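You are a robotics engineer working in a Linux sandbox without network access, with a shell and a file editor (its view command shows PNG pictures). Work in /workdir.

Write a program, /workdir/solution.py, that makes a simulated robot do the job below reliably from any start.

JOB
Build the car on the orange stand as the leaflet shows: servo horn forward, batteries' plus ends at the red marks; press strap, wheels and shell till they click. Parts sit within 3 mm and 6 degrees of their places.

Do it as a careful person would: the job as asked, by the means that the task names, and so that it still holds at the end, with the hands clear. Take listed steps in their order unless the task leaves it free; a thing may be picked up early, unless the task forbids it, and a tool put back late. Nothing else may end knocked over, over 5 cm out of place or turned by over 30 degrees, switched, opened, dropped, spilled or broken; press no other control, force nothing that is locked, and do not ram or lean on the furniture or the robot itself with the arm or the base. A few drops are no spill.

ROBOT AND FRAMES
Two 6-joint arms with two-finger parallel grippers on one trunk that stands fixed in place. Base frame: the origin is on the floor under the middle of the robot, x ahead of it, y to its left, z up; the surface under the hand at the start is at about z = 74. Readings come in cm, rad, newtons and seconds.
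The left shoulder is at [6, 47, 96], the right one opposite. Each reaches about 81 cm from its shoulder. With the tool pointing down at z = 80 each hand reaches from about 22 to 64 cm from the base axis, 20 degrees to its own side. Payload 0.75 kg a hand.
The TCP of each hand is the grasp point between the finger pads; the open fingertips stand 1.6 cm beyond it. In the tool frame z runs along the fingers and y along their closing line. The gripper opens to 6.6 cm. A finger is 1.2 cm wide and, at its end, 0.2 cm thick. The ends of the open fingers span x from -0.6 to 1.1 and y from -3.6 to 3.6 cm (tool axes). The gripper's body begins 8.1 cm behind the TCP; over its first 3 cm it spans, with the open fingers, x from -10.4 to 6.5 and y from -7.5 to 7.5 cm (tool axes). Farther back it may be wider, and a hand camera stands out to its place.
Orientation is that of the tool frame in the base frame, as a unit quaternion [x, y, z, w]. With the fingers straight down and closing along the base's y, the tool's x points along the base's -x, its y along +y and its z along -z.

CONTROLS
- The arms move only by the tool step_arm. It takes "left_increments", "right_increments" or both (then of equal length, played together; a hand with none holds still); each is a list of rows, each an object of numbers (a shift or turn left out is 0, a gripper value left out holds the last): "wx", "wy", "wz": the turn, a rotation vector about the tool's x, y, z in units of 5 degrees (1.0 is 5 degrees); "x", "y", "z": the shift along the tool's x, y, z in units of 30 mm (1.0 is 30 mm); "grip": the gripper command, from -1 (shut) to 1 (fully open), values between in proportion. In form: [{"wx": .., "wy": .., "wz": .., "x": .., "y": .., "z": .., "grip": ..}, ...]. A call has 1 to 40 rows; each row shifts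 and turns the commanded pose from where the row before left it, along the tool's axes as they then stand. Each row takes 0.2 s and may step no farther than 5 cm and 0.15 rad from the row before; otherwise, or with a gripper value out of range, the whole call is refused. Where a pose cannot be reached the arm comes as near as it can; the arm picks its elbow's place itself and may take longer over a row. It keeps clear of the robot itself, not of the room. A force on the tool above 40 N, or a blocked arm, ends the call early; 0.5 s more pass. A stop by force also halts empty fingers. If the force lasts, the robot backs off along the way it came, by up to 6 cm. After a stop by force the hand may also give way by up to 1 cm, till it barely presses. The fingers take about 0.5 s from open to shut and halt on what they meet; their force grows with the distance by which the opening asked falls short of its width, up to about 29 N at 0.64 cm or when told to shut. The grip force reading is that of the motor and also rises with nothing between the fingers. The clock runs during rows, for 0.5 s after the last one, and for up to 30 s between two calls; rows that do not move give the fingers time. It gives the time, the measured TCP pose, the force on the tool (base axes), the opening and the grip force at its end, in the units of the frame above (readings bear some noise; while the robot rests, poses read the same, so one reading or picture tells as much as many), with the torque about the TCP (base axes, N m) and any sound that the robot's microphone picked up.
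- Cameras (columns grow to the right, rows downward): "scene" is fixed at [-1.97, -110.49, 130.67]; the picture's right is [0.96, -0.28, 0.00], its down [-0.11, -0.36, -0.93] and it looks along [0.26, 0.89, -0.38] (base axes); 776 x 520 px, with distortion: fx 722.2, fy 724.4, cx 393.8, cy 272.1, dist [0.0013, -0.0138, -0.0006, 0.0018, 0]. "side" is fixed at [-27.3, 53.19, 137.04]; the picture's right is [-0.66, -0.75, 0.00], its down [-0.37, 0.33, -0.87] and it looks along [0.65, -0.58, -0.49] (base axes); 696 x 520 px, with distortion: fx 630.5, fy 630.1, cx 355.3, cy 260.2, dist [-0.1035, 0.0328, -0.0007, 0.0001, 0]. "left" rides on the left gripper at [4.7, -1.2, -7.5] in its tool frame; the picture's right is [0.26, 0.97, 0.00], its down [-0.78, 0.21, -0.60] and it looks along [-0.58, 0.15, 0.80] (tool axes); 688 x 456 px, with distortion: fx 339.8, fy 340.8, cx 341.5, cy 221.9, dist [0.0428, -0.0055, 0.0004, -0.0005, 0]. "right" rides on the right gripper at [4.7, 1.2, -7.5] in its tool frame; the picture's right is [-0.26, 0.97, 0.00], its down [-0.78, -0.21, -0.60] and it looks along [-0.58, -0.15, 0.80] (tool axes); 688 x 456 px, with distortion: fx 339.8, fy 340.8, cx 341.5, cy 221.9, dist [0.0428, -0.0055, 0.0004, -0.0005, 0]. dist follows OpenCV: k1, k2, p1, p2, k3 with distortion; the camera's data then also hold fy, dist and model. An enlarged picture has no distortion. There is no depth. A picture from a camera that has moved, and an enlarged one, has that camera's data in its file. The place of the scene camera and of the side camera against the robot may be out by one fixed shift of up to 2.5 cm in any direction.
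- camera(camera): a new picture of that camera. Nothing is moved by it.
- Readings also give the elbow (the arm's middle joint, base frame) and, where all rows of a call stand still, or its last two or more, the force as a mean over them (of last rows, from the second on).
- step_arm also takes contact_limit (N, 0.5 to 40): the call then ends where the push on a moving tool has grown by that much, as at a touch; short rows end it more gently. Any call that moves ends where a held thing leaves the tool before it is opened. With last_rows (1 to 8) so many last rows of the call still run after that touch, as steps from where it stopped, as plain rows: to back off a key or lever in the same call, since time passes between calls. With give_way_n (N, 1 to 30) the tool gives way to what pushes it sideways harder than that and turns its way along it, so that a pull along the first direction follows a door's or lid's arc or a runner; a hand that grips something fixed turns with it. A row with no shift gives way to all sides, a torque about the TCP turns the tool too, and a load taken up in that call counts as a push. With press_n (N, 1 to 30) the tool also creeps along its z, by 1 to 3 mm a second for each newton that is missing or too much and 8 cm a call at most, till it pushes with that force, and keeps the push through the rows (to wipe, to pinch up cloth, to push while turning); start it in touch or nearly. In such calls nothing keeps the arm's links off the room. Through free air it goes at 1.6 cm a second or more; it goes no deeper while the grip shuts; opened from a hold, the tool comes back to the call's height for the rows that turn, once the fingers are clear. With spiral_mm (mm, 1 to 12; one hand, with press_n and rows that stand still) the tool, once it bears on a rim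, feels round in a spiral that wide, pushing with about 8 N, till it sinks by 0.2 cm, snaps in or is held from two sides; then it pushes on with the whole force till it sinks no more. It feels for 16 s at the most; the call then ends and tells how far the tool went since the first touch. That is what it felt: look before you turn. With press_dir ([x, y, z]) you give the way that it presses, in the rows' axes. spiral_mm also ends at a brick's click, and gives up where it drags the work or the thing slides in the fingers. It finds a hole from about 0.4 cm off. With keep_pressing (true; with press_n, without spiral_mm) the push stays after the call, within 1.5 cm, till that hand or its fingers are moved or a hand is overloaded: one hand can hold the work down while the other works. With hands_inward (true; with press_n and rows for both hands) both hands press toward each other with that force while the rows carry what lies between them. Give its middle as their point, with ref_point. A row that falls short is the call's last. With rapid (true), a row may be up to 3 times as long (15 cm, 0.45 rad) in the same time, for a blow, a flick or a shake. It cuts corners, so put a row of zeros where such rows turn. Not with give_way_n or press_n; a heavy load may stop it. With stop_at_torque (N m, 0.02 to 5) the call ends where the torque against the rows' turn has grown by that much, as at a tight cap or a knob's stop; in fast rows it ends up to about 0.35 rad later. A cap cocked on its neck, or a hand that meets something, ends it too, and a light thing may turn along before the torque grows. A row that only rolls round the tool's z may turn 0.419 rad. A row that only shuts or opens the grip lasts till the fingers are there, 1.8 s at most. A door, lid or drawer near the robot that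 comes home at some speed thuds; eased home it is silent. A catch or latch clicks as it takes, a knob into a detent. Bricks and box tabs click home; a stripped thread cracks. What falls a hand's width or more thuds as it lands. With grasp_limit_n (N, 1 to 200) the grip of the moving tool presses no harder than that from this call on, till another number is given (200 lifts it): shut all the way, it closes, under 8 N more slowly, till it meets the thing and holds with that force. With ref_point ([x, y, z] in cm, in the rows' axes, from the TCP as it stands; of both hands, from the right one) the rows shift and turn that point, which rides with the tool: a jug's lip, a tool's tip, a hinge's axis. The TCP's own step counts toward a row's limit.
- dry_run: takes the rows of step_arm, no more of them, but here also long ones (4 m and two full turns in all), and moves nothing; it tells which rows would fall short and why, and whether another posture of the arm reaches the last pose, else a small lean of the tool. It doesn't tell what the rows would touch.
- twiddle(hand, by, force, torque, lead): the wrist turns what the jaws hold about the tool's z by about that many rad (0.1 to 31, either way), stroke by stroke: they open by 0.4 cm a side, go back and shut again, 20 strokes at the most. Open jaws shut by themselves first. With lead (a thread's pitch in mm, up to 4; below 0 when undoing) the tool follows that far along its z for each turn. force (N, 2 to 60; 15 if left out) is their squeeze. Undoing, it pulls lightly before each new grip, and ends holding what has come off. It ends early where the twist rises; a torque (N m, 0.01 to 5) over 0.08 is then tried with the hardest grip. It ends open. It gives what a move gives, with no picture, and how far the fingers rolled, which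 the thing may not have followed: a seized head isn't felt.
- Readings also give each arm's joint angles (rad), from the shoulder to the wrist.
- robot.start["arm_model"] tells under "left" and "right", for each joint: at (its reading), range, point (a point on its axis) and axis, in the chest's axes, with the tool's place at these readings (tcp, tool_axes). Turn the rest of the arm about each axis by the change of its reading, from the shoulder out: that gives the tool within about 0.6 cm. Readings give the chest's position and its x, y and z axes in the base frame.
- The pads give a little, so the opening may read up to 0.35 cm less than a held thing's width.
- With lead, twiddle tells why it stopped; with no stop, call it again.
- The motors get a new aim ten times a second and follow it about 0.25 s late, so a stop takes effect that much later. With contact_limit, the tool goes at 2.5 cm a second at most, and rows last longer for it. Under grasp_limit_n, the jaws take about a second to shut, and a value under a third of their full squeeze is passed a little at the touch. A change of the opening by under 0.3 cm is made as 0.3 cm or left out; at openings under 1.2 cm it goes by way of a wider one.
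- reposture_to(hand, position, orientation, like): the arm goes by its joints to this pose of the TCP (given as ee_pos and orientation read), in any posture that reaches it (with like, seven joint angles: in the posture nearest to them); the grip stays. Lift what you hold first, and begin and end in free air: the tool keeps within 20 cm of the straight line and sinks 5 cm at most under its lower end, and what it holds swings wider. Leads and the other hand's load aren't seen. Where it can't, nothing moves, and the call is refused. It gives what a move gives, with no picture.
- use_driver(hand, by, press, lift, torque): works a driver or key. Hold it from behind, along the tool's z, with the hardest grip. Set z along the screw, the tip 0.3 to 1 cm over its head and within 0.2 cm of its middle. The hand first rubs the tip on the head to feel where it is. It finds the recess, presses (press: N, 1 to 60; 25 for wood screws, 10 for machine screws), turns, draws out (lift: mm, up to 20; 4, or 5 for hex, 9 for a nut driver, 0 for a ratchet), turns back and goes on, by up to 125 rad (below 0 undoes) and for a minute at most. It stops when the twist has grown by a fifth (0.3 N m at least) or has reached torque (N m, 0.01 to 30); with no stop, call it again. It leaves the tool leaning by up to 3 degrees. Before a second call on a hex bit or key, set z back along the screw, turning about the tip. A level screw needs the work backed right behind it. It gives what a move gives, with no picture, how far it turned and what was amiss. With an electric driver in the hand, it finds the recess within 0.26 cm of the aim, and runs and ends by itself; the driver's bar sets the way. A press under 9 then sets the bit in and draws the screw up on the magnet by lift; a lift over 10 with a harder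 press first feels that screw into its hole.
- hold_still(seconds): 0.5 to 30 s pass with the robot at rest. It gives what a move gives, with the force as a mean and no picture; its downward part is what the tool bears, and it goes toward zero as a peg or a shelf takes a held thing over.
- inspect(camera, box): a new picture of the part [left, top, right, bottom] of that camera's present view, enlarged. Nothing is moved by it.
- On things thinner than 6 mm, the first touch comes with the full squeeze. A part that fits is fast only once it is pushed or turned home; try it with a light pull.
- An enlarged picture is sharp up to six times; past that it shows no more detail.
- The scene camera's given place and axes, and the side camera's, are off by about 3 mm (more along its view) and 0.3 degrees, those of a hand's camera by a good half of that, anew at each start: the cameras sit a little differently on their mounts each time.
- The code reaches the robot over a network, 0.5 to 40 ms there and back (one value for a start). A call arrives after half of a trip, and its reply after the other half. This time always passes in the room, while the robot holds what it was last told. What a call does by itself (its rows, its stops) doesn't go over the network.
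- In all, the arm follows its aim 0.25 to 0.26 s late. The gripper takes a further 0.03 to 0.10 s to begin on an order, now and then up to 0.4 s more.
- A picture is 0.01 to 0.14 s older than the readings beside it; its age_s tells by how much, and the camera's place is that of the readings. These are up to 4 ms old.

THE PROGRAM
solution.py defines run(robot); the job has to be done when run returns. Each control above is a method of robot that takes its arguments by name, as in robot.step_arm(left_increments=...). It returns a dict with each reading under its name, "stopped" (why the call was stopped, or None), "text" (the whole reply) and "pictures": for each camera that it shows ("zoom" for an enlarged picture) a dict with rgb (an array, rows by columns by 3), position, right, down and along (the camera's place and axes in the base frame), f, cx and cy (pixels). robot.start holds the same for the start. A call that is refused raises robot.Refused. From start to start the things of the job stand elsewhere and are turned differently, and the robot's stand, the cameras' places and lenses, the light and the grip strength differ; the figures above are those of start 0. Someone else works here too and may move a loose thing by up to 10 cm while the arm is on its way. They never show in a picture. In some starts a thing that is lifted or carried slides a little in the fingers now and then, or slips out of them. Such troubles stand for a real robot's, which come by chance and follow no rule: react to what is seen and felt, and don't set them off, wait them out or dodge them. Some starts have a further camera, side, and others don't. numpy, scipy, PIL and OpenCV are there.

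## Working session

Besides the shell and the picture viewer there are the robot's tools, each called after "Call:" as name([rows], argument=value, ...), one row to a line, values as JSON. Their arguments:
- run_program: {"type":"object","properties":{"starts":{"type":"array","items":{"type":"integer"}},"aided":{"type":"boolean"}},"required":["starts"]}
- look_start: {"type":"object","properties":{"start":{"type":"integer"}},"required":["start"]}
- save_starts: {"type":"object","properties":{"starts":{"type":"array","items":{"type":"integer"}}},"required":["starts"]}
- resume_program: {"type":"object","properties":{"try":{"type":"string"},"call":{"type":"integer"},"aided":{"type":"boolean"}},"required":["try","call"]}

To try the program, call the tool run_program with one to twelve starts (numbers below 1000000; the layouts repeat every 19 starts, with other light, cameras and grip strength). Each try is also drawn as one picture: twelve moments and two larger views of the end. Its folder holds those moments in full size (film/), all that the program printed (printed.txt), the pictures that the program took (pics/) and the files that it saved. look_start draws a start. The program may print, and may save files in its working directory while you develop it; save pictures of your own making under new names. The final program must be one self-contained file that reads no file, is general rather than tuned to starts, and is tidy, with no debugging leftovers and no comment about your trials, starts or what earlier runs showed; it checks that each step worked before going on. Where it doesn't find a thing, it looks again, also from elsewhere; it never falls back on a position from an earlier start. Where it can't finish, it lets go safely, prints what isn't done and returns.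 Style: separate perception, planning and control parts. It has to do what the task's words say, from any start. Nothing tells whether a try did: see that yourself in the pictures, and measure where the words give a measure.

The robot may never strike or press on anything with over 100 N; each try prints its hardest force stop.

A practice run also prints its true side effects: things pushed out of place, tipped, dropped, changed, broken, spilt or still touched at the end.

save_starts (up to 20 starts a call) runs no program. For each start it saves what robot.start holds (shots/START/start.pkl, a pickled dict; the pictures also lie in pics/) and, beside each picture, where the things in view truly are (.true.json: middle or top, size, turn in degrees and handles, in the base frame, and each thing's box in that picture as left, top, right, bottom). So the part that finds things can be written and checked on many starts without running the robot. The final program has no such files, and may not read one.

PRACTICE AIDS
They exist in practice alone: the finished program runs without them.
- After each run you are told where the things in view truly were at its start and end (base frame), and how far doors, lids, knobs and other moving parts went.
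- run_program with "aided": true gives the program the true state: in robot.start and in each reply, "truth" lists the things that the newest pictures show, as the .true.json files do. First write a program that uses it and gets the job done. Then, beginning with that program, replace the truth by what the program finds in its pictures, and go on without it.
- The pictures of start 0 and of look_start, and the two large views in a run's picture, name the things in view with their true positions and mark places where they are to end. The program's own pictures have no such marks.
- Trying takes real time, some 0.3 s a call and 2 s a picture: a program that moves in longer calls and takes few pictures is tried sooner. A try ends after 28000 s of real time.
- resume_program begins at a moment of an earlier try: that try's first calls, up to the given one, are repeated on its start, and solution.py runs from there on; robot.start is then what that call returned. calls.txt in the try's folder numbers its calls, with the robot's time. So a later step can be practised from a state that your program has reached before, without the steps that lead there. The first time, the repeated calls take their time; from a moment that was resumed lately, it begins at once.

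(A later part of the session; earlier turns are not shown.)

```bash
cd /workdir; ls; wc -l src/*.py; cat solution.py; ls dev | head -100
```

```text
dev
pics
runs
shots
solution.py
src
start0
    81 src/00_head.py
    13 src/10_const.py
    76 src/15_shapes.py
   106 src/16_models.py
   106 src/17_kinds.py
   180 src/20_camera.py
   119 src/25_fit.py
   156 src/27_find.py
   203 src/28_scene.py
   124 src/30_kinematics.py
   287 src/35_plan.py
   221 src/50_arm.py
   443 src/60_job.py
  2115 total
import sys; sys.path.insert(0,'/workdir/dev')
from x3 import run
__pycache__
ax.py
base.py
c_chassis.py
c_fing.py
c_parts.py
c_parts2.py
calib.py
chassis.pkl
ed.py
em.py
fingers.pkl
grid0.py
h1.py
h2.py
hs.py
hy.py
hy2.py
k.py
kp.py
ld.py
lst.py
m1.py
m_left.png
m_right.png
m_scene.png
mont.py
o1.py
o10.py
o2.py
o3.py
o4.py
o5.py
o6.py
o7.py
o8.py
o9.py
ortho.py
p1.py
p_motor.png
p_servo.png
p_shell.png
p_strap.png
parts3.pkl
pl.py
s.png
s2.png
sheet.py
show.py
sm.py
src_ctx4
src_ctx5
src_ctx6
survey3.pkl
sysid.py
sysid2.py
t1.py
t2.py
t3.py
t4.py
t5.py
t6.py
t7.py
tr.py
x1.py
x2.py
x3.py
xb.py
```

```bash
cd /workdir; cat src/00_head.py src/10_const.py src/15_shapes.py src/16_models.py src/17_kinds.py
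```

```text
"""Builds the model car on its stand with two soft-jointed arms.

Lengths are in cm and angles in rad. A pose is a 4 x 4 matrix. The world frame is that of the
cutting mat's grid, which lies close to the robot's base frame.
"""
import itertools
import math

import cv2
import numpy as np
from scipy.spatial import ConvexHull
from scipy.spatial.transform import Rotation

# ======================================================================================
# Geometry
# ======================================================================================

X, Y, Z = np.eye(3)
DEG = math.pi / 180


def turn(vector):
    """Rotation matrix of a rotation vector."""
    return cv2.Rodrigues(np.asarray(vector, float))[0]


def turn_vector(matrix):
    return Rotation.from_matrix(matrix).as_rotvec()


def pose(position=(0, 0, 0), rotation=None):
    result = np.eye(4)
    result[:3, 3] = position
    if rotation is not None:
        result[:3, :3] = rotation
    return result


def flat_pose(x, y, z, yaw=0.0):
    return pose((x, y, z), turn(yaw * Z))


def inverse(frame):
    return pose(-frame[:3, :3].T @ frame[:3, 3], frame[:3, :3].T)


def carry(frame, points):
    return np.asarray(points, float) @ frame[:3, :3].T + frame[:3, 3]


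def shifted(frame, shift):
    return pose(shift) @ frame


def nudged(frame, step):
    """The frame after a shift (step[:3]) and a turn about its own origin (step[3:])."""
    return pose(frame[:3, 3] + step[:3], turn(step[3:]) @ frame[:3, :3])


def difference(frame, origin):
    """The step that nudges `origin` into `frame`."""
    return np.r_[frame[:3, 3] - origin[:3, 3], turn_vector(frame[:3, :3] @ origin[:3, :3].T)]


def yaw_of(frame):
    return math.atan2(frame[1, 0], frame[0, 0])


def wrap(value, period=2 * math.pi):
    return (value + period / 2) % period - period / 2


def unit(vectors):
    vectors = np.asarray(vectors, float)
    return vectors / np.maximum(np.linalg.norm(vectors, axis=-1, keepdims=True), 1e-12)


def tukey(residuals, reach):
    return np.clip(1 - (residuals / reach) ** 2, 0, 1) ** 2


TABLE_Z = 74.0
GRID = 2.0
MAT_COLOUR = np.array([150, 180, 195], np.float32)
REACHABLE = np.array([(18, -55), (72, 55)])
FULL_OPENING = 6.6
class Keep(list):  #D
    def append(self, k): d = {**k[2].__dict__, "maps": {}, "hand": [f for s, f in k[2].hand]}; d["rgb"] = cv2.imencode(".jpg", d["rgb"], [1, 96])[1]; list.append(self, (k[0], k[1], d, *k[3:]))  #D
    def extend(self, ks): [self.append(k) for k in ks]  #D
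TRACE, KEEP, LOG, LAST = [], Keep(), [], {}  #D
def TRUTH(part): return [(t["centre"][1], t["centre"][2], t["tilt"]) for t in LAST.get("truth") or [] if part.kind.name in t["name"].split()[-1] and t["centre"][2] > 78]  #D
def note(*a): LOG.append(" ".join("%.2f" % v if isinstance(v, float) else str(v) for v in a))  #D


# ======================================================================================
# Shapes: every thing is a set of painted convex solids
# ======================================================================================

class Solid:
    def __init__(self, corners, paint="grey", outlined=True):
        corners = np.asarray(corners, float)
        hull = ConvexHull(corners)
        self.paint, self.outlined = paint, outlined
        self.corners = corners[hull.vertices]
        self.planes = np.unique(np.round(hull.equations, 6) + 0.0, axis=0)
        self.edges = []
        for face, neighbours in enumerate(hull.neighbors):
            for skipped, other in enumerate(neighbours):
                first, second = hull.equations[face, :3], hull.equations[other, :3]
                if face < other and first @ second < 0.99999:
                    self.edges.append([*corners[np.delete(hull.simplices[face], skipped)], first, second])

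    def depth(self, points):
        """Negative inside, and outside no more than the distance to the solid."""
        return (points @ self.planes[:, :3].T + self.planes[:, 3]).max(-1)


def box(xs, ys, zs, paint="grey", outlined=True):
    return Solid(list(itertools.product(xs, ys, zs)), paint, outlined)


def rod(axis, centre, radii, stations, paint="grey", flats=np.inf, sides=32):
    """A body of revolution along axis 0, 1 or 2, optionally flattened above and below."""
    angles = (np.arange(sides) + 0.5) * 2 * np.pi / sides
    rings = []
    for radius, station in zip(np.broadcast_to(radii, len(stations)), stations):
        ring = radius * np.c_[np.cos(angles), np.sin(angles)]
        ring[:, 1] = np.clip(ring[:, 1], -flats, flats)
        rings.append(np.insert(ring + centre, axis, station, axis=1))
    return Solid(np.vstack(rings), paint)


class Shape:
    """`slack` is how deep a ray may graze it; with a `span` over 1 it also masks what shows against it."""

    def __init__(self, solids, slack=0.004, span=1):
        self.solids, self.slack, self.span = solids, slack, span
        self.corners = np.vstack([s.corners for s in solids])
        self.low, self.high = self.corners.min(0), self.corners.max(0)
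        self.first_corner = np.cumsum([0] + [len(s.corners) for s in solids])
        self.middle, self.middles = (self.low + self.high) / 2, np.array([s.corners.mean(0) for s in solids])
        self.radius = np.linalg.norm(self.corners - self.middle, axis=1).max()
        self.paints = sorted({s.paint for s in solids})
        self.bounds = self if len(solids) == 1 else Shape([box(*zip(self.low, self.high))])
        self.edges = np.array([edge for s in solids if s.outlined for edge in s.edges]).reshape(-1, 4, 3)
        self.edge_paints = np.array([s.paint for s in solids if s.outlined for _ in s.edges])
        self.planes = np.vstack([s.planes for s in solids]).astype(np.float32)
        self.first_plane = np.cumsum([0] + [len(s.planes) for s in solids[:-1]])

    def narrowed(self, share):
        return Shape([Solid(s.corners * (1, share, 1), s.paint, s.outlined) for s in self.solids])

    def depth(self, points):
        heights = np.asarray(points, np.float32) @ self.planes[:, :3].T + self.planes[:, 3]
        return np.maximum.reduceat(heights, self.first_plane, axis=-1).min(-1)

    def entries(self, eye, targets, shrink=0.0):
        """For each ray from the eye and each solid, where it enters (1 is at the target; inf for a miss)."""
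        rates = (targets - eye).astype(np.float32) @ self.planes[:, :3].T
        heights = (self.planes[:, :3] @ eye + self.planes[:, 3] + shrink).astype(np.float32)
        rates[np.abs(rates) < 1e-9] = 1e-9
        crossings = -heights / rates
        enter = np.maximum.reduceat(np.where(rates < 0, crossings, 0), self.first_plane, axis=1)
        leave = np.minimum.reduceat(np.where(rates > 0, crossings, np.inf), self.first_plane, axis=1)
        return np.where(enter < leave, enter, np.inf)

    def hides(self, eye, targets, shrink=0.004):
        return (self.entries(eye, targets, shrink) < 1).any(1)


def both_sides(make):
    return [solid for side in (-1, 1) for solid in make(side)]


def sided(side, *values):
    return [side * value for value in values]


# The chassis' origin is the middle of its plate's top; the car's front points to -x.
CHASSIS_HEIGHT = 5.25
BAY_PITCH = 1.374
AXLES_X, AXLE_Z = (-4.604, 4.823), 0.789
RED_TABS = [(-1.5, -3.51, -3.245), (0.5, -3.51, -3.245), (-0.5, 1.32, 1.57), (1.5, 1.32, 1.57)]

STAND = Shape([
    box((-7.15, 7.25), (-3.58, 3.58), (-CHASSIS_HEIGHT, -4.72), "orange"),
    box((-6.36, 5.79), (-1.3, 1.3), (-4.72, -0.3), "orange", outlined=False),
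    box((-5.96, 5.96), (-2.38, 2.38), (-0.3, 0)),
    box((-3.168, 1.56), (-2.89, 2.89), (-0.3, 0)),
    box((-6.95, -5.96), (-2.1, 2.1), (-0.3, 0.3), "black", outlined=False),
    box((5.7, 6.65), (-1.6, 0.7), (0, 2.16), outlined=False),
    box((4.6, 5.3), (0.5, 0.8), (0, 1.4), outlined=False),
    box((-3.497, -3.255), (-2.435, 2.435), (0, 0.744)),
    box((1.33, 1.56), (-2.907, 2.907), (0, 0.744)),
    box((-5.939, -5.721), (-1.088, 1.088), (0, 0.487)),
    box((-3.609, -3.497), (-1.088, 1.088), (0, 0.487)),
    box((1.56, 1.775), (-1, 1), (0, 0.297)),
    box((4.312, 4.589), (-1, 1), (0, 0.297)),
    *[box((-3.168, 1.31), k * BAY_PITCH + np.array([-0.13, 0.13]), (0, 0.476)) for k in range(-2, 3)],
    *[box((low, high), k * BAY_PITCH + np.array([-0.39, 0.39]), (0.734, 0.785), "red") for k, low, high in RED_TABS],
    *both_sides(lambda s: [
        box((-5.721, -3.609), sided(s, 0.83, 1.088), (0, 0.487)),
        box((1.775, 4.312), sided(s, 1.0, 1.305), (0, 0.412)),
        *[box((x - 0.088, x + 0.088), sided(s, 1.076, 1.297), (0.412, 0.587), "red") for x in (2.347, 3.865)],
        *[box((x - 0.386, x + 0.386), sided(s, 1.959, 2.473), (0, 1.15)) for x in AXLES_X],
        *[rod(1, (x, AXLE_Z), 0.143, sided(s, 2.473, 3.14), sides=12) for x in AXLES_X],
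        box((-0.49, 0.69), sided(s, 2.89, 3.53), (-0.3, 0.225)),
        box((-0.39, 0.59), sided(s, 3.07, 3.23), (0.225, 0.55))])])

MOTOR = Shape([
    rod(0, (0, 0), (1, 1, 0.85), (-0.73, 1.07, 1.22), "grey", flats=0.77),
    rod(0, (0, 0), 1, (-1.22, -0.73), "red", flats=0.77),
    rod(0, (0, 0), 0.465, (-1.38, -1.22), "red", sides=16),
    rod(0, (0, 0), 0.28, (1.22, 1.33), sides=12),
    rod(0, (0, 0), 0.41, (1.54, 2.03), "brass", sides=16)])

SERVO = Shape([
    box((-0.99, 0.99), (-0.79, 0.79), (-0.85, 0.85), "blue"),
    rod(2, (-0.435, 0), 0.3, (0.85, 0.93), "white", sides=16),
    box((-0.635, -0.235), (-0.75, 0.75), (0.93, 1.01), "white"),
    rod(2, (-0.435, 0), 0.11, (1.01, 1.07), "black", sides=12)])

STRAP = Shape([
    box((-0.595, 0.595), (-1.215, 1.215), (0.505, 0.635), "red"),
    *both_sides(lambda s: [box((-0.595, 0.595), sided(s, 1.06, 1.215), (-0.635, 0.505), "red")])])

BATTERY = Shape([
    rod(0, (0, 0), 0.535, (-2.2, -2.185)),
    rod(0, (0, 0), 0.522, (-2.185, 1.32), "yellow"),
    rod(0, (0, 0), 0.522, (1.32, 2.04), "white"),
    rod(0, (0, 0), 0.19, (2.04, 2.2), sides=12)])

# A wheel's spokes face its +y.
WHEEL = Shape([
    rod(1, (0, 0), (0.86, 1.17, 1.225, 1.245, 1.225, 1.17, 0.86), (-0.49, -0.425, -0.36, 0, 0.36, 0.425, 0.49), "tyre"),
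    rod(1, (0, 0), 0.83, (-0.495, 0.495), "tyre")])

CABIN = [(-2.347, 2.535), (0.1, 3.75), (3.15, 3.75), (5.2, 2.535)]
BODY = [(-7.4, 2.4, 1.3), (-6.6, 3.4, 1.9), (-4.5, 3.7, 2.4), (5.0, 3.7, 2.45), (7.0, 3.5, 2.4), (7.4, 2.9, 2.2)]
SHELL = Shape([
    Solid([(x, s * y, z) for s in (-1, 1) for x, half, top in BODY for y, z in ((half, 0), (half, top - 0.5), (half - 0.8, top))],
          "blue", outlined=False),
    Solid([(x, s * 2.33, z) for s in (-1, 1) for x, z in CABIN], "black"),
    box((-0.205, 3.354), (-2.215, 2.215), (3.75, 3.844), "blue"),
    rod(2, (1.527, 0), 1.127, (3.844, 3.854), "white"),
    box((6.515, 7.485), (-3.175, 3.175), (3.095, 3.2), "black"),
    *both_sides(lambda s: [box((-4.45, -3.15), sided(s, 0.48, 0.82), (2.5, 2.51), "white"),
                           box((-1.7, -1.1), sided(s, 2.3, 3.1), (2.5, 2.9), "blue", outlined=False)])])

WHEEL_RACK = Shape([box((-1.77, 1.77), (-4.13, 4.13), (0, 0.41), "rack"),
                    *both_sides(lambda s: [box((-1.25, 1.25), sided(s, 1.45, 3.15), (0.41, 0.7), "rack", outlined=False)])])
BATTERY_RACK = Shape([box((-3, 3), (-8, 8), (0, 0.4), "rack")])

# The leaflet's origin is the middle of its foot.
LEAFLET = Shape([Solid([(x, y, z) for y in (-21, 21) for x, z in ((0, 0), (11.6, 28.7), (14.5, 0))], "paper")])
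LEAFLET_ZONE = Shape([Solid([(x, y, z) for y in (-32, 32) for x, z in ((7, 0), (18.6, 28.7), (25, 0))])])
PLINTH = Shape([box((-30, 18.5), (-80, 80), (60, 84.5))])


def finger_solids(opening):
    """The tool's frame lies midway between the fingertips, with z pointing out of the hand."""
    half = opening / 2 - 0.01
    return both_sides(lambda s: [
        Solid([(x, s * (half + y), 0) for x in (-0.495, 0.495) for y in (0, 0.15)]
              + [(x, s * (half + y), -4) for x in (-1.93, 1.27) for y in (0.39, 1.95)], "black"),
        box((-2.9, 2.7), sided(s, half + 0.39, half + 2.5), (-9.7, -4), outlined=False)])


def finger_mask(width):
    """What the fingers hide from their camera while they hold a thing of this width."""
    return Shape(finger_solids(width + 0.1)[::2] + finger_solids(width + 0.7)[1::2], -0.02)


FINGERTIPS = pose((0.38, 0, 1.5))


# ======================================================================================
# The kinds of part, how they may be held, and where they go
# ======================================================================================

def cycle(axis, count):
    return [pose(rotation=turn(2 * math.pi * k / count * axis)) for k in range(count)]


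class Grip:
    """The tool's pose in the part's frame, the width between the fingers, and how poor a hold it is."""

    def __init__(self, frame, width, cost):
        self.frame, self.width, self.cost = frame, width, cost


def grips(centre, closing, width, depths, lean_limit=180, slides=(0,), cost=0.0):
    """Holds with this closing line, leant about it in steps; earlier depths and slides are the better ones."""
    down = -Z if abs(closing[2]) < 0.5 else -Y
    result = []
    for lean in np.arange(-lean_limit, min(lean_limit, 175) + 1, 7.5):
        along = turn(lean * DEG * closing) @ down
        for (d, depth), (s, slide), across in itertools.product(enumerate(depths), enumerate(slides), (closing, -closing)):
            frame = pose(centre + depth * along + slide * np.cross(closing, down), np.c_[np.cross(across, along), across, along])
            result.append(Grip(frame, width, cost + 0.6 * d + 0.2 * s))
    return result


class Kind:
    """A kind of part.

    mark: the paint that gives it away, and the least and most area that this covers
    twins: the turns that leave it the same
    rests: the ways it can lie, upright first, each with the height of its origin
    lead: how far from its seat it is still clear of the chassis
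    mouth: how near its seat it gets only if it has found the way in
    poise: its pose from the seat when it is let go, if it is laid in with its -x end first
    berth: how far the fingers keep from everything else at its seat
    play: the most misfit at which it counts as seated
    gives: the shares of its width that it may shrink to in a grip
    """

    def __init__(self, name, shape, mark, holds, twins, rests, lead, mouth=0.0, poise=None, berth=0.06, play=0.36,
                 clicks=False, gives=()):
        self.name, self.shape, self.grips, self.twins = name, shape, holds, np.array(twins)
        self.paint, self.areas = mark[0], mark[1:]
        self.gripped = [shape] + [shape.narrowed(share) for share in gives]
        self.backdrop = Shape(shape.solids, -0.08, span=4)
        self.rests = [pose(height * Z, turn(tilt * DEG * axis)) for axis, tilt, height in rests]
        self.lead, self.mouth, self.poise = lead, mouth, poise
        self.berth, self.play, self.clicks = berth, play, clicks

    def twin_near(self, frame, other):
        twins = frame @ self.twins
        return twins[(twins[:, :3, :3] * other[:3, :3]).sum((1, 2)).argmax()]

    def misfit(self, frame, other):
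        """How far at most a point of the part moves from one pose to the other. A round part's roll does not count."""
        step = difference(self.twin_near(frame, other), other)
        if len(self.twins) > 2:
            axis = unit(other[:3, :3] @ turn_vector(self.twins[1, :3, :3]))
            step[3:] -= (step[3:] @ axis) * axis
        return np.linalg.norm(step[:3]) + self.shape.radius * np.linalg.norm(step[3:])

    def tilt(self, frame):
        """How far the part is from upright."""
        return math.acos(np.clip((frame @ self.twins)[:, 2, 2].max(), -1, 1))


MOTORS = Kind("motor", MOTOR, ("red", 0.2, 7),
              grips(0.06 * X, Y, 2.0, (0.15, 0.0), 45) + grips(0.33 * X, X, 3.41, (0.25,), 90, cost=3), cycle(X, 2),
              [(X, 0, 0.77), (X, 90, 1.0), (X, 45, 1.0), (X, -45, 1.0)], lead=0.6, poise=pose((0.2, 0, 0.19), turn(-7.5 * DEG * Y)), play=0.24)
STRAPS = Kind("strap", STRAP, ("red", 0.3, 9),
              grips(0 * X, Y, 2.43, (0.3, 0.1)) + grips(0.45 * Z, X, 1.19, (0.0,), cost=2), cycle(Z, 2),
              [(X, 0, 0.635), (Y, 90, 0.595), (X, 90, 1.215), (X, 180, 0.635)], lead=1.0, mouth=0.4, play=0.5, clicks=True)
SERVOS = Kind("servo", SERVO, ("blue", 0.4, 12),
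              grips(0 * X, Y, 1.58, (0.1, -0.15)) + grips(0 * X, X, 1.98, (-0.15, -0.35), cost=0.5), cycle(Z, 1),
              [(X, 0, 0.85), (X, 90, 0.79), (X, -90, 0.79), (Y, 90, 0.99), (Y, -90, 0.99), (X, 180, 1.0)], lead=0.65, mouth=0.2)
BATTERIES = Kind("battery", BATTERY, ("yellow", 0.8, 9), grips(0 * X, Y, 1.04, (0.12, 0.0), 30, slides=(-0.65, 0, 0.65)), cycle(X, 48),
                 [(X, 0, 0.52)], lead=1.0, poise=pose((0.2, 0, 0.52), turn(-10 * DEG * Y)), berth=0.25)
WHEELS = Kind("wheel", WHEEL, ("rack", 1, 14), grips(0 * X, X, 2.48, (0.22, 0.1), 60, slides=(-0.1, -0.25)), cycle(Y, 48),
              [(X, 0, 1.24), (X, 90, 0.49), (X, -90, 0.49)], lead=0.8, mouth=0.3, play=0.5, clicks=True)
SHELLS = Kind("shell", SHELL, ("blue", 12, 200), grips(np.array([1.0, 0, 3.2]), Y, 4.63, (0.35, 0.2), 45), cycle(Z, 1),
              [(X, 0, 0.0)], lead=1.1, mouth=0.6, play=0.7, clicks=True, gives=[0.92])
KINDS = SHELLS, STRAPS, SERVOS, MOTORS, BATTERIES, WHEELS


class Step:
    """A part's seat on the chassis, and the side that it comes in from."""

    def __init__(self, title, kind, position, yaw=0, entry=Z):
        self.title, self.kind, self.entry = title, kind, entry
        self.seat = flat_pose(*position, yaw * DEG)
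        self.release = self.seat if kind.poise is None else self.seat @ kind.poise


STEPS = [
    Step("motor", MOTORS, (3.03, 0, 0.78)),
    Step("motor strap", STRAPS, (3.11, 0, 1.16)),
    Step("steering servo", SERVOS, (-4.665, 0, 0.85)),
    *[Step(f"battery in bay {int(k + 2.5)}", BATTERIES, (-0.96, k * BAY_PITCH, 0.52), yaw)
      for k, yaw in ((-1.5, 180), (0.5, 180), (-0.5, 0), (1.5, 0))],
    *[Step(f"{end} {name} wheel", WHEELS, (x, side * 3.0, AXLE_Z), 90 - 90 * side, side * Y)
      for name, side in (("left", -1), ("right", 1)) for end, x in zip(("front", "rear"), AXLES_X)],
    Step("body shell", SHELLS, (0, 0, 0))]
```

```bash
cd /workdir; cat src/20_camera.py src/25_fit.py
```

```text
# ======================================================================================
# Perception: pictures and the mat's grid
# ======================================================================================

class View:
    """A picture with its lens; `frame` is the camera's pose (x right, y down, z ahead)."""

    def __init__(self, picture, frame=None):
        self.rgb = picture["rgb"]
        self.height, self.width = self.rgb.shape[:2]
        self.f = picture["f"]
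        self.lens = np.array([[self.f, 0, picture["cx"]],
                              [0, picture.get("fy", self.f), picture["cy"]], [0, 0, 1]])
        self.distortion = np.array(picture.get("dist", np.zeros(5)), float)
        axes = np.array([picture["right"], picture["down"], picture["along"]]).T
        self.stated = pose(picture["position"], Rotation.from_matrix(axes).as_matrix())
        self.frame = self.stated if frame is None else frame
        self.mat, self.hand = MAT_COLOUR, []
        self.maps = {}

    def reframe(self, change):
        self.frame, self.hand = change @ self.frame, [(shape, change @ frame) for shape, frame in self.hand]

    def rays(self, pixels):
        """Directions in the camera's frame, with z = 1."""
        pixels = np.asarray(pixels, float).reshape(-1, 1, 2)
        flat = cv2.undistortPoints(pixels, self.lens, self.distortion).reshape(-1, 2) if len(pixels) else pixels[:, 0]
        return np.c_[flat, np.ones(len(flat))]

    def pixels(self, local):
        """Where points of the camera's frame show in the picture."""
        depth = np.maximum(local[..., 2], 0.05)
        x, y = np.clip(local[..., 0] / depth, -4, 4), np.clip(local[..., 1] / depth, -4, 4)
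        k1, k2, p1, p2, _ = self.distortion
        r2 = np.minimum(x * x + y * y, 2.0)
        radial = 1 + k1 * r2 + k2 * r2 * r2
        u = x * radial + 2 * p1 * x * y + p2 * (r2 + 2 * x * x)
        v = y * radial + p1 * (r2 + 2 * y * y) + 2 * p2 * x * y
        return np.stack([u * self.lens[0, 0] + self.lens[0, 2], v * self.lens[1, 1] + self.lens[1, 2]], -1)

    def project(self, points):
        return self.pixels(carry(inverse(self.frame), points))

    def on_plane(self, pixels, height):
        """World points at the given height that show at these pixels."""
        directions = self.rays(pixels) @ self.frame[:3, :3].T
        origin = self.frame[:3, 3]
        return origin + directions * ((height - origin[2]) / np.minimum(directions[:, 2:], -1e-3))

    def box_round(self, points):
        """A box of the picture's shape round these points, a sixth of the picture or more."""
        pixels, size = self.project(points), np.array([self.width, self.height])
        low, high = np.clip(pixels.min(0), 0, size), np.clip(pixels.max(0), 0, size)
        half = size * np.clip(((high - low + 12) / size).max(), 1 / 6, 0.9) / 2
        middle = np.clip((low + high) / 2, half, size - half)
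        return [int(v) for v in np.r_[middle - half, middle + half]]

    def inside(self, pixels, border=0):
        u, v = pixels[..., 0], pixels[..., 1]
        return (u >= border) & (v >= border) & (u <= self.width - 1 - border) & (v <= self.height - 1 - border)


def line_points(view):
    """Sub-pixel points on the mat's pale lines, and the lines' directions there."""
    image = view.rgb.astype(np.float32)
    red, green, blue = cv2.split(cv2.GaussianBlur(image, (0, 0), 2.0))
    on_mat = (blue > 1.04 * red) & (green > 1.03 * red) & (blue < 2.2 * red) & (green > 45)
    on_mat = cv2.erode(on_mat.astype(np.uint8), np.ones((3, 3), np.uint8)) > 0
    grey = cv2.GaussianBlur(0.6 * image[..., 0] + 0.4 * image[..., 1], (0, 0), 1.3)
    gy, gx = np.gradient(grey)
    gxy, gxx = np.gradient(gx)
    gyy = np.gradient(gy, axis=0)
    mean, spread = (gxx + gyy) / 2, np.hypot((gxx - gyy) / 2, gxy)
    across, along = mean - spread, mean + spread
    ridge = on_mat & (-across > 0.004 * grey) & (np.abs(along) < -0.4 * across)
    ridge[:4] = ridge[-4:] = ridge[:, :4] = ridge[:, -4:] = False
    rows, columns = np.nonzero(ridge)
    angle = 0.5 * np.arctan2(-2 * gxy[ridge], gyy[ridge] - gxx[ridge])
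    normal = np.c_[np.cos(angle), np.sin(angle)]
    offset = normal * (-(gx[ridge] * normal[:, 0] + gy[ridge] * normal[:, 1]) / across[ridge])[:, None]
    centred = (np.abs(offset) <= 0.55).all(1)
    points, normal = (np.c_[columns, rows] + offset)[centred], normal[centred]
    flanks = [sample(grey, points + side * 5 * normal) for side in (-1, 1)]
    even = np.abs(flanks[0] - flanks[1]) < 0.1 * flanks[0]
    return points[even], np.c_[-normal[:, 1], normal[:, 0]][even]


def sample(image, pixels):
    """Bilinear values of an image at an array of pixels of any shape."""
    flat = np.asarray(pixels, np.float32).reshape(-1, 2)
    if not len(flat):
        return np.zeros(np.shape(pixels)[:-1] + image.shape[2:], np.float32)
    padded = np.resize(flat, (-(-len(flat) // 256), 256, 2))
    values = cv2.remap(image, padded, None, cv2.INTER_LINEAR, borderMode=cv2.BORDER_REPLICATE)
    return values.reshape(-1, *image.shape[2:])[:len(flat)].reshape(np.shape(pixels)[:-1] + image.shape[2:])


def line_pieces(view, points, rays):
    """Straight runs of line points: the normal of each one's plane through the camera, and its size."""
    marks = np.zeros((view.height, view.width), np.uint8)
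    cells = np.round(points).astype(int)
    marks[cells[:, 1], cells[:, 0]] = 1
    labels = cv2.connectedComponents(marks)[1][cells[:, 1], cells[:, 0]]
    normals, sizes = [], []
    for label in np.nonzero(np.bincount(labels) >= 8)[0]:
        members = unit(rays[labels == label])
        values, vectors = np.linalg.eigh(members.T @ members)
        if math.sqrt(max(values[0], 0) / len(members)) * view.f < 0.5:
            normals.append(vectors[:, 0])
            sizes.append(len(members))
    return np.reshape(normals, (-1, 3)), np.array(sizes, float)


def square_to_grid(normals, sizes, rotation):
    """Turns the camera until the straight runs lie along the world's x and y."""
    for reach in (0.16, 0.12, 0.08, 0.05, 0.03, 0.02, 0.02):
        world = normals @ rotation.T
        axes = np.eye(3)[(np.abs(world[:, 1]) < np.abs(world[:, 0])).astype(int)]
        residuals, jacobian = (world * axes).sum(1), np.cross(world, axes)
        weights = tukey(residuals, reach) * np.minimum(sizes, 40) ** 2
        step = np.linalg.solve(jacobian.T @ (jacobian * weights[:, None]) + 5 * np.eye(3),
                               jacobian.T @ (weights * residuals))
        rotation = turn(-step) @ rotation
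    return rotation


def snap_to_grid(view, rays, planes, frame):
    """The camera pose nearest to `frame` that puts the line points on the grid, with its quality."""
    rotation, position = frame[:3, :3], frame[:3, 3].copy()
    world = planes @ rotation.T
    axis = (np.abs(world[:, 0]) < np.abs(world[:, 1])).astype(int)
    directions = unit(rays) @ rotation.T
    usable = (np.abs(world[:, :2]).min(1) < 0.1) & (directions[:, 2] < -0.25)
    if min(np.count_nonzero(usable & (axis == a)) for a in (0, 1)) < 25:
        return frame, 0, np.inf
    rays, axis, directions = rays[usable], axis[usable], directions[usable]
    index = np.arange(len(rays))
    heights = (position[2] - TABLE_Z) + np.arange(-1.5, 1.5, 0.03)
    slopes = directions[index, axis] / -directions[:, 2]
    phases = np.exp(2j * np.pi * heights[:, None] * slopes / GRID) * directions[:, 2] ** 2
    sums = np.array([phases[:, axis == a].sum(1) for a in (0, 1)])
    best = np.abs(sums).sum(0).argmax()
    position[2] = TABLE_Z + heights[best]
    position[:2] += wrap(-np.angle(sums[:, best]) * GRID / (2 * np.pi) - position[:2], GRID)
    frame = pose(position, rotation)
    for reach in (9, 6, 4, 2.5, 1.5, 1, 1):
        directions = rays @ frame[:3, :3].T
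        depth = (frame[2, 3] - TABLE_Z) / np.maximum(-directions[:, 2], 1e-3)
        spans = directions * depth[:, None]
        gradient = np.eye(3)[axis]
        gradient[:, 2] = directions[index, axis] / np.maximum(-directions[:, 2], 1e-3)
        scale = view.f / depth / np.linalg.norm((gradient @ frame[:3, :3])[:, :2], axis=1)
        residuals = wrap((frame[:3, 3] + spans)[index, axis], GRID) * scale
        jacobian = np.c_[gradient, np.cross(spans, gradient)] * scale[:, None]
        weights = tukey(residuals, np.minimum(reach, 0.3 * GRID * scale)) * (GRID * scale > 6)
        information = jacobian.T @ (jacobian * weights[:, None]) + 1e-3 * np.eye(6)
        frame = nudged(frame, -np.linalg.solve(information, jacobian.T @ (weights * residuals)))
    doubt = 1.5 * math.sqrt(np.trace(np.linalg.inv(information)[:3, :3]))
    return frame, int(np.count_nonzero(weights > 0.4)), doubt


def camera_from_grid(view, guess):
    """The camera's true pose as the grid shows it, or None where too little of it is seen."""
    points, tangents = line_points(view)
    if len(points) < 120:
        return None
    rays = view.rays(points)
    planes = unit(np.cross(rays, view.rays(points + tangents)))
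    normals, sizes = line_pieces(view, points, rays)
    starts = [guess]
    if len(sizes) > 5:
        starts.append(pose(guess[:3, 3], square_to_grid(normals, sizes, guess[:3, :3])))
    frame, count, doubt = max((snap_to_grid(view, rays, planes, start) for start in starts), key=lambda r: r[1])
    view.grid_quality = count, len(points), doubt  #D
    if count < max(150, 0.3 * len(points)) or doubt > 0.06:
        return None
    frame[:2, 3] = guess[:2, 3] + wrap(frame[:2, 3] - guess[:2, 3], GRID)
    return frame


# ======================================================================================
# Perception: fitting a shape's edges to pictures
# ======================================================================================

def paint_map(view, paint):
    """A picture that is high where the given paint is; for plain paints, the log brightness."""
    if paint not in view.maps:
        red, green, blue = cv2.split(cv2.GaussianBlur(view.rgb.astype(np.float32), (0, 0), 0.8))
        if paint == "red":
            result = 2.5 * (red - green) / (red + green + 30)
        elif paint == "orange":
            result = 2.0 * (red - blue) / (red + blue + 30)
        elif paint == "yellow":
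            result = 2.0 * (0.5 * (red + green) - blue) / (0.5 * (red + green) + blue + 30)
        elif paint == "blue":
            result = 2.5 * (blue - 0.5 * (red + green)) / (blue + 0.5 * (red + green) + 30)
        elif paint in ("white", "paper"):
            result = np.log(np.minimum(red, blue) + 12)
        elif paint in ("black", "rack"):
            result = -np.log(np.maximum(red, blue) + 12)
        else:
            result = np.log(0.4 * red + 0.4 * green + 0.2 * blue + 12)
        view.maps[paint] = result
    return view.maps[paint]


class Outline:
    """Points on the edges that a shape shows to a view, each with the picture's edges near it."""

    def __init__(self, view, shape, frame, obstacles, reach, spacing):
        eye = carry(inverse(frame), view.frame[:3, 3])
        starts, ends, first, second = shape.edges.transpose(1, 0, 2)
        sight = unit(eye - (starts + ends) / 2)
        facing = np.array([(first * sight).sum(1), (second * sight).sum(1)])
        rim = (facing.max(0) > 0) & (facing.min(0) <= 0)
        crease = (facing.min(0) > 0.1) & ((first * second).sum(1) < 0.75)
        lengths = np.linalg.norm(view.project(carry(frame, starts)) - view.project(carry(frame, ends)), axis=1)
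        counts = np.diff(np.floor(np.r_[0, np.cumsum(np.minimum(lengths, 1500) * (rim | crease))] / spacing)).astype(int)
        edge = np.repeat(np.arange(len(counts)), counts)
        share = (np.arange(len(edge)) - np.repeat(np.cumsum(counts) - counts, counts) + 0.5) / counts[edge]
        points = starts[edge] + (ends - starts)[edge] * share[:, None]
        seen = view.inside(view.project(carry(frame, points)), reach + 2)
        seen[seen] = ~shape.hides(eye, points[seen])
        seen[seen] = ~hidden(view, carry(frame, points[seen]), obstacles)
        edge, self.points, self.view = edge[seen], points[seen], view
        self.pixels = view.project(carry(frame, self.points))
        tangents = unit(view.project(carry(frame, self.points + 0.01 * unit(ends - starts)[edge])) - self.pixels)
        self.normals = np.c_[-tangents[:, 1], tangents[:, 0]]
        outward = view.project(carry(frame, self.points + 0.01 * (first + second)[edge])) - self.pixels
        self.normals *= np.where((self.normals * outward).sum(1) < 0, -1, 1)[:, None]
        self.paints = np.where(rim[edge] & ~np.isin(shape.edge_paints[edge], ("brass", "tyre")), shape.edge_paints[edge], "grey")
        self.search(tangents, reach)

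    def search(self, tangents, reach):
        """Finds the steps in each point's profile; a painted rim has to step down outwards."""
        steps = np.arange(-reach - 2, reach + 3)
        spots = (self.pixels[:, None, None] + steps[:, None, None] * self.normals[:, None, None]
                 + np.array([-2, 0, 2])[:, None] * tangents[:, None, None])
        slopes = np.zeros((len(spots), len(steps) - 2))
        for paint in set(self.paints):
            chosen = self.paints == paint
            profiles = sample(paint_map(self.view, paint), spots[chosen]).mean(2)
            drop = profiles[:, :-2] - profiles[:, 2:]
            slopes[chosen] = np.abs(drop) if paint == "grey" else np.maximum(drop, 0)
        before, here, after = slopes[:, :-2], slopes[:, 1:-1], slopes[:, 2:]
        peak = (here > before) & (here >= after) & (here > 0.035)
        self.offsets = steps[2:-2] + np.where(peak, (before - after) / np.minimum(2 * (before + after - 2 * here), -1e-9), 0)
        self.strengths = np.where(peak, here / (here + 0.15), 0) * np.where(self.paints == "grey", 0.6, 1)[:, None]

    def match(self, frame, width):
        """For each point the miss to its best edge in pixels, and the weight of that match."""
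        moved = ((self.view.project(carry(frame, self.points)) - self.pixels) * self.normals).sum(1)
        misses = moved[:, None] - self.offsets
        weights = self.strengths * np.exp(-0.5 * (misses / width) ** 2)
        best = np.arange(len(misses)), weights.argmax(1)
        return misses[best], weights[best]

    def jacobian(self, frame):
        camera = self.view.frame
        world = carry(frame, self.points)
        local = carry(inverse(camera), world)
        gradient = np.c_[self.normals, -(self.normals * local[:, :2]).sum(1) / local[:, 2]]
        gradient = (gradient * (self.view.f / local[:, 2:])) @ camera[:3, :3].T
        return np.c_[gradient, np.cross(world - frame[:3, 3], gradient)]


def stiffness(shifts, turns, axes=None):
    """Information matrix of a pose that is known within these spreads along and about the axes."""
    basis = np.kron(np.eye(2), np.eye(3) if axes is None else axes)
    return basis @ np.diag(1 / np.r_[np.broadcast_to(shifts, 3), np.broadcast_to(turns, 3)] ** 2) @ basis.T


def fit_shape(views, shape, start, prior, obstacles=(), reach=0.25, anchor=None, spacing=6):
    """Refines a shape's pose. Returns it with the share of its outline that lies on edges, and with how crisply
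    it does, where short sides count almost as much as long ones."""
    frame, anchor = start, start if anchor is None else anchor
    while True:
        scales = [v.f / np.linalg.norm(v.frame[:3, 3] - frame[:3, 3]) for v in views]
        reaches = [int(np.clip(reach * scale, 3, 40)) for scale in scales]
        outlines = [Outline(v, shape, frame, obstacles, r, spacing) for v, r in zip(views, reaches)]
        if sum(len(o.points) for o in outlines) < 12:
            return frame, 0.0, 0.0
        for share in (0.6, 0.45, 0.35, 0.28):
            information, pull = prior.copy(), prior @ difference(frame, anchor)
            for outline, pixels in zip(outlines, reaches):
                misses, weights = outline.match(frame, pixels * share)
                jacobian = outline.jacobian(frame)
                weights = weights / (2 * pixels * share) ** 2
                information += jacobian.T @ (jacobian * weights[:, None])
                pull += jacobian.T @ (weights * misses)
            frame = nudged(frame, -np.linalg.solve(information, pull))
        if max(reaches) <= 5:
            break
        reach *= 0.55
    weights = np.concatenate([o.match(frame, 1.2 + 0.008 * scale)[1] for o, scale in zip(outlines, scales)])
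    rarity = np.concatenate([np.exp(6 * (o.normals @ o.normals.T - 1)).sum(1) ** -0.8 for o in outlines])
    return frame, np.minimum(weights / 0.25, 1).mean(), np.average(np.minimum(weights / 0.5, 1), weights=rarity)
```

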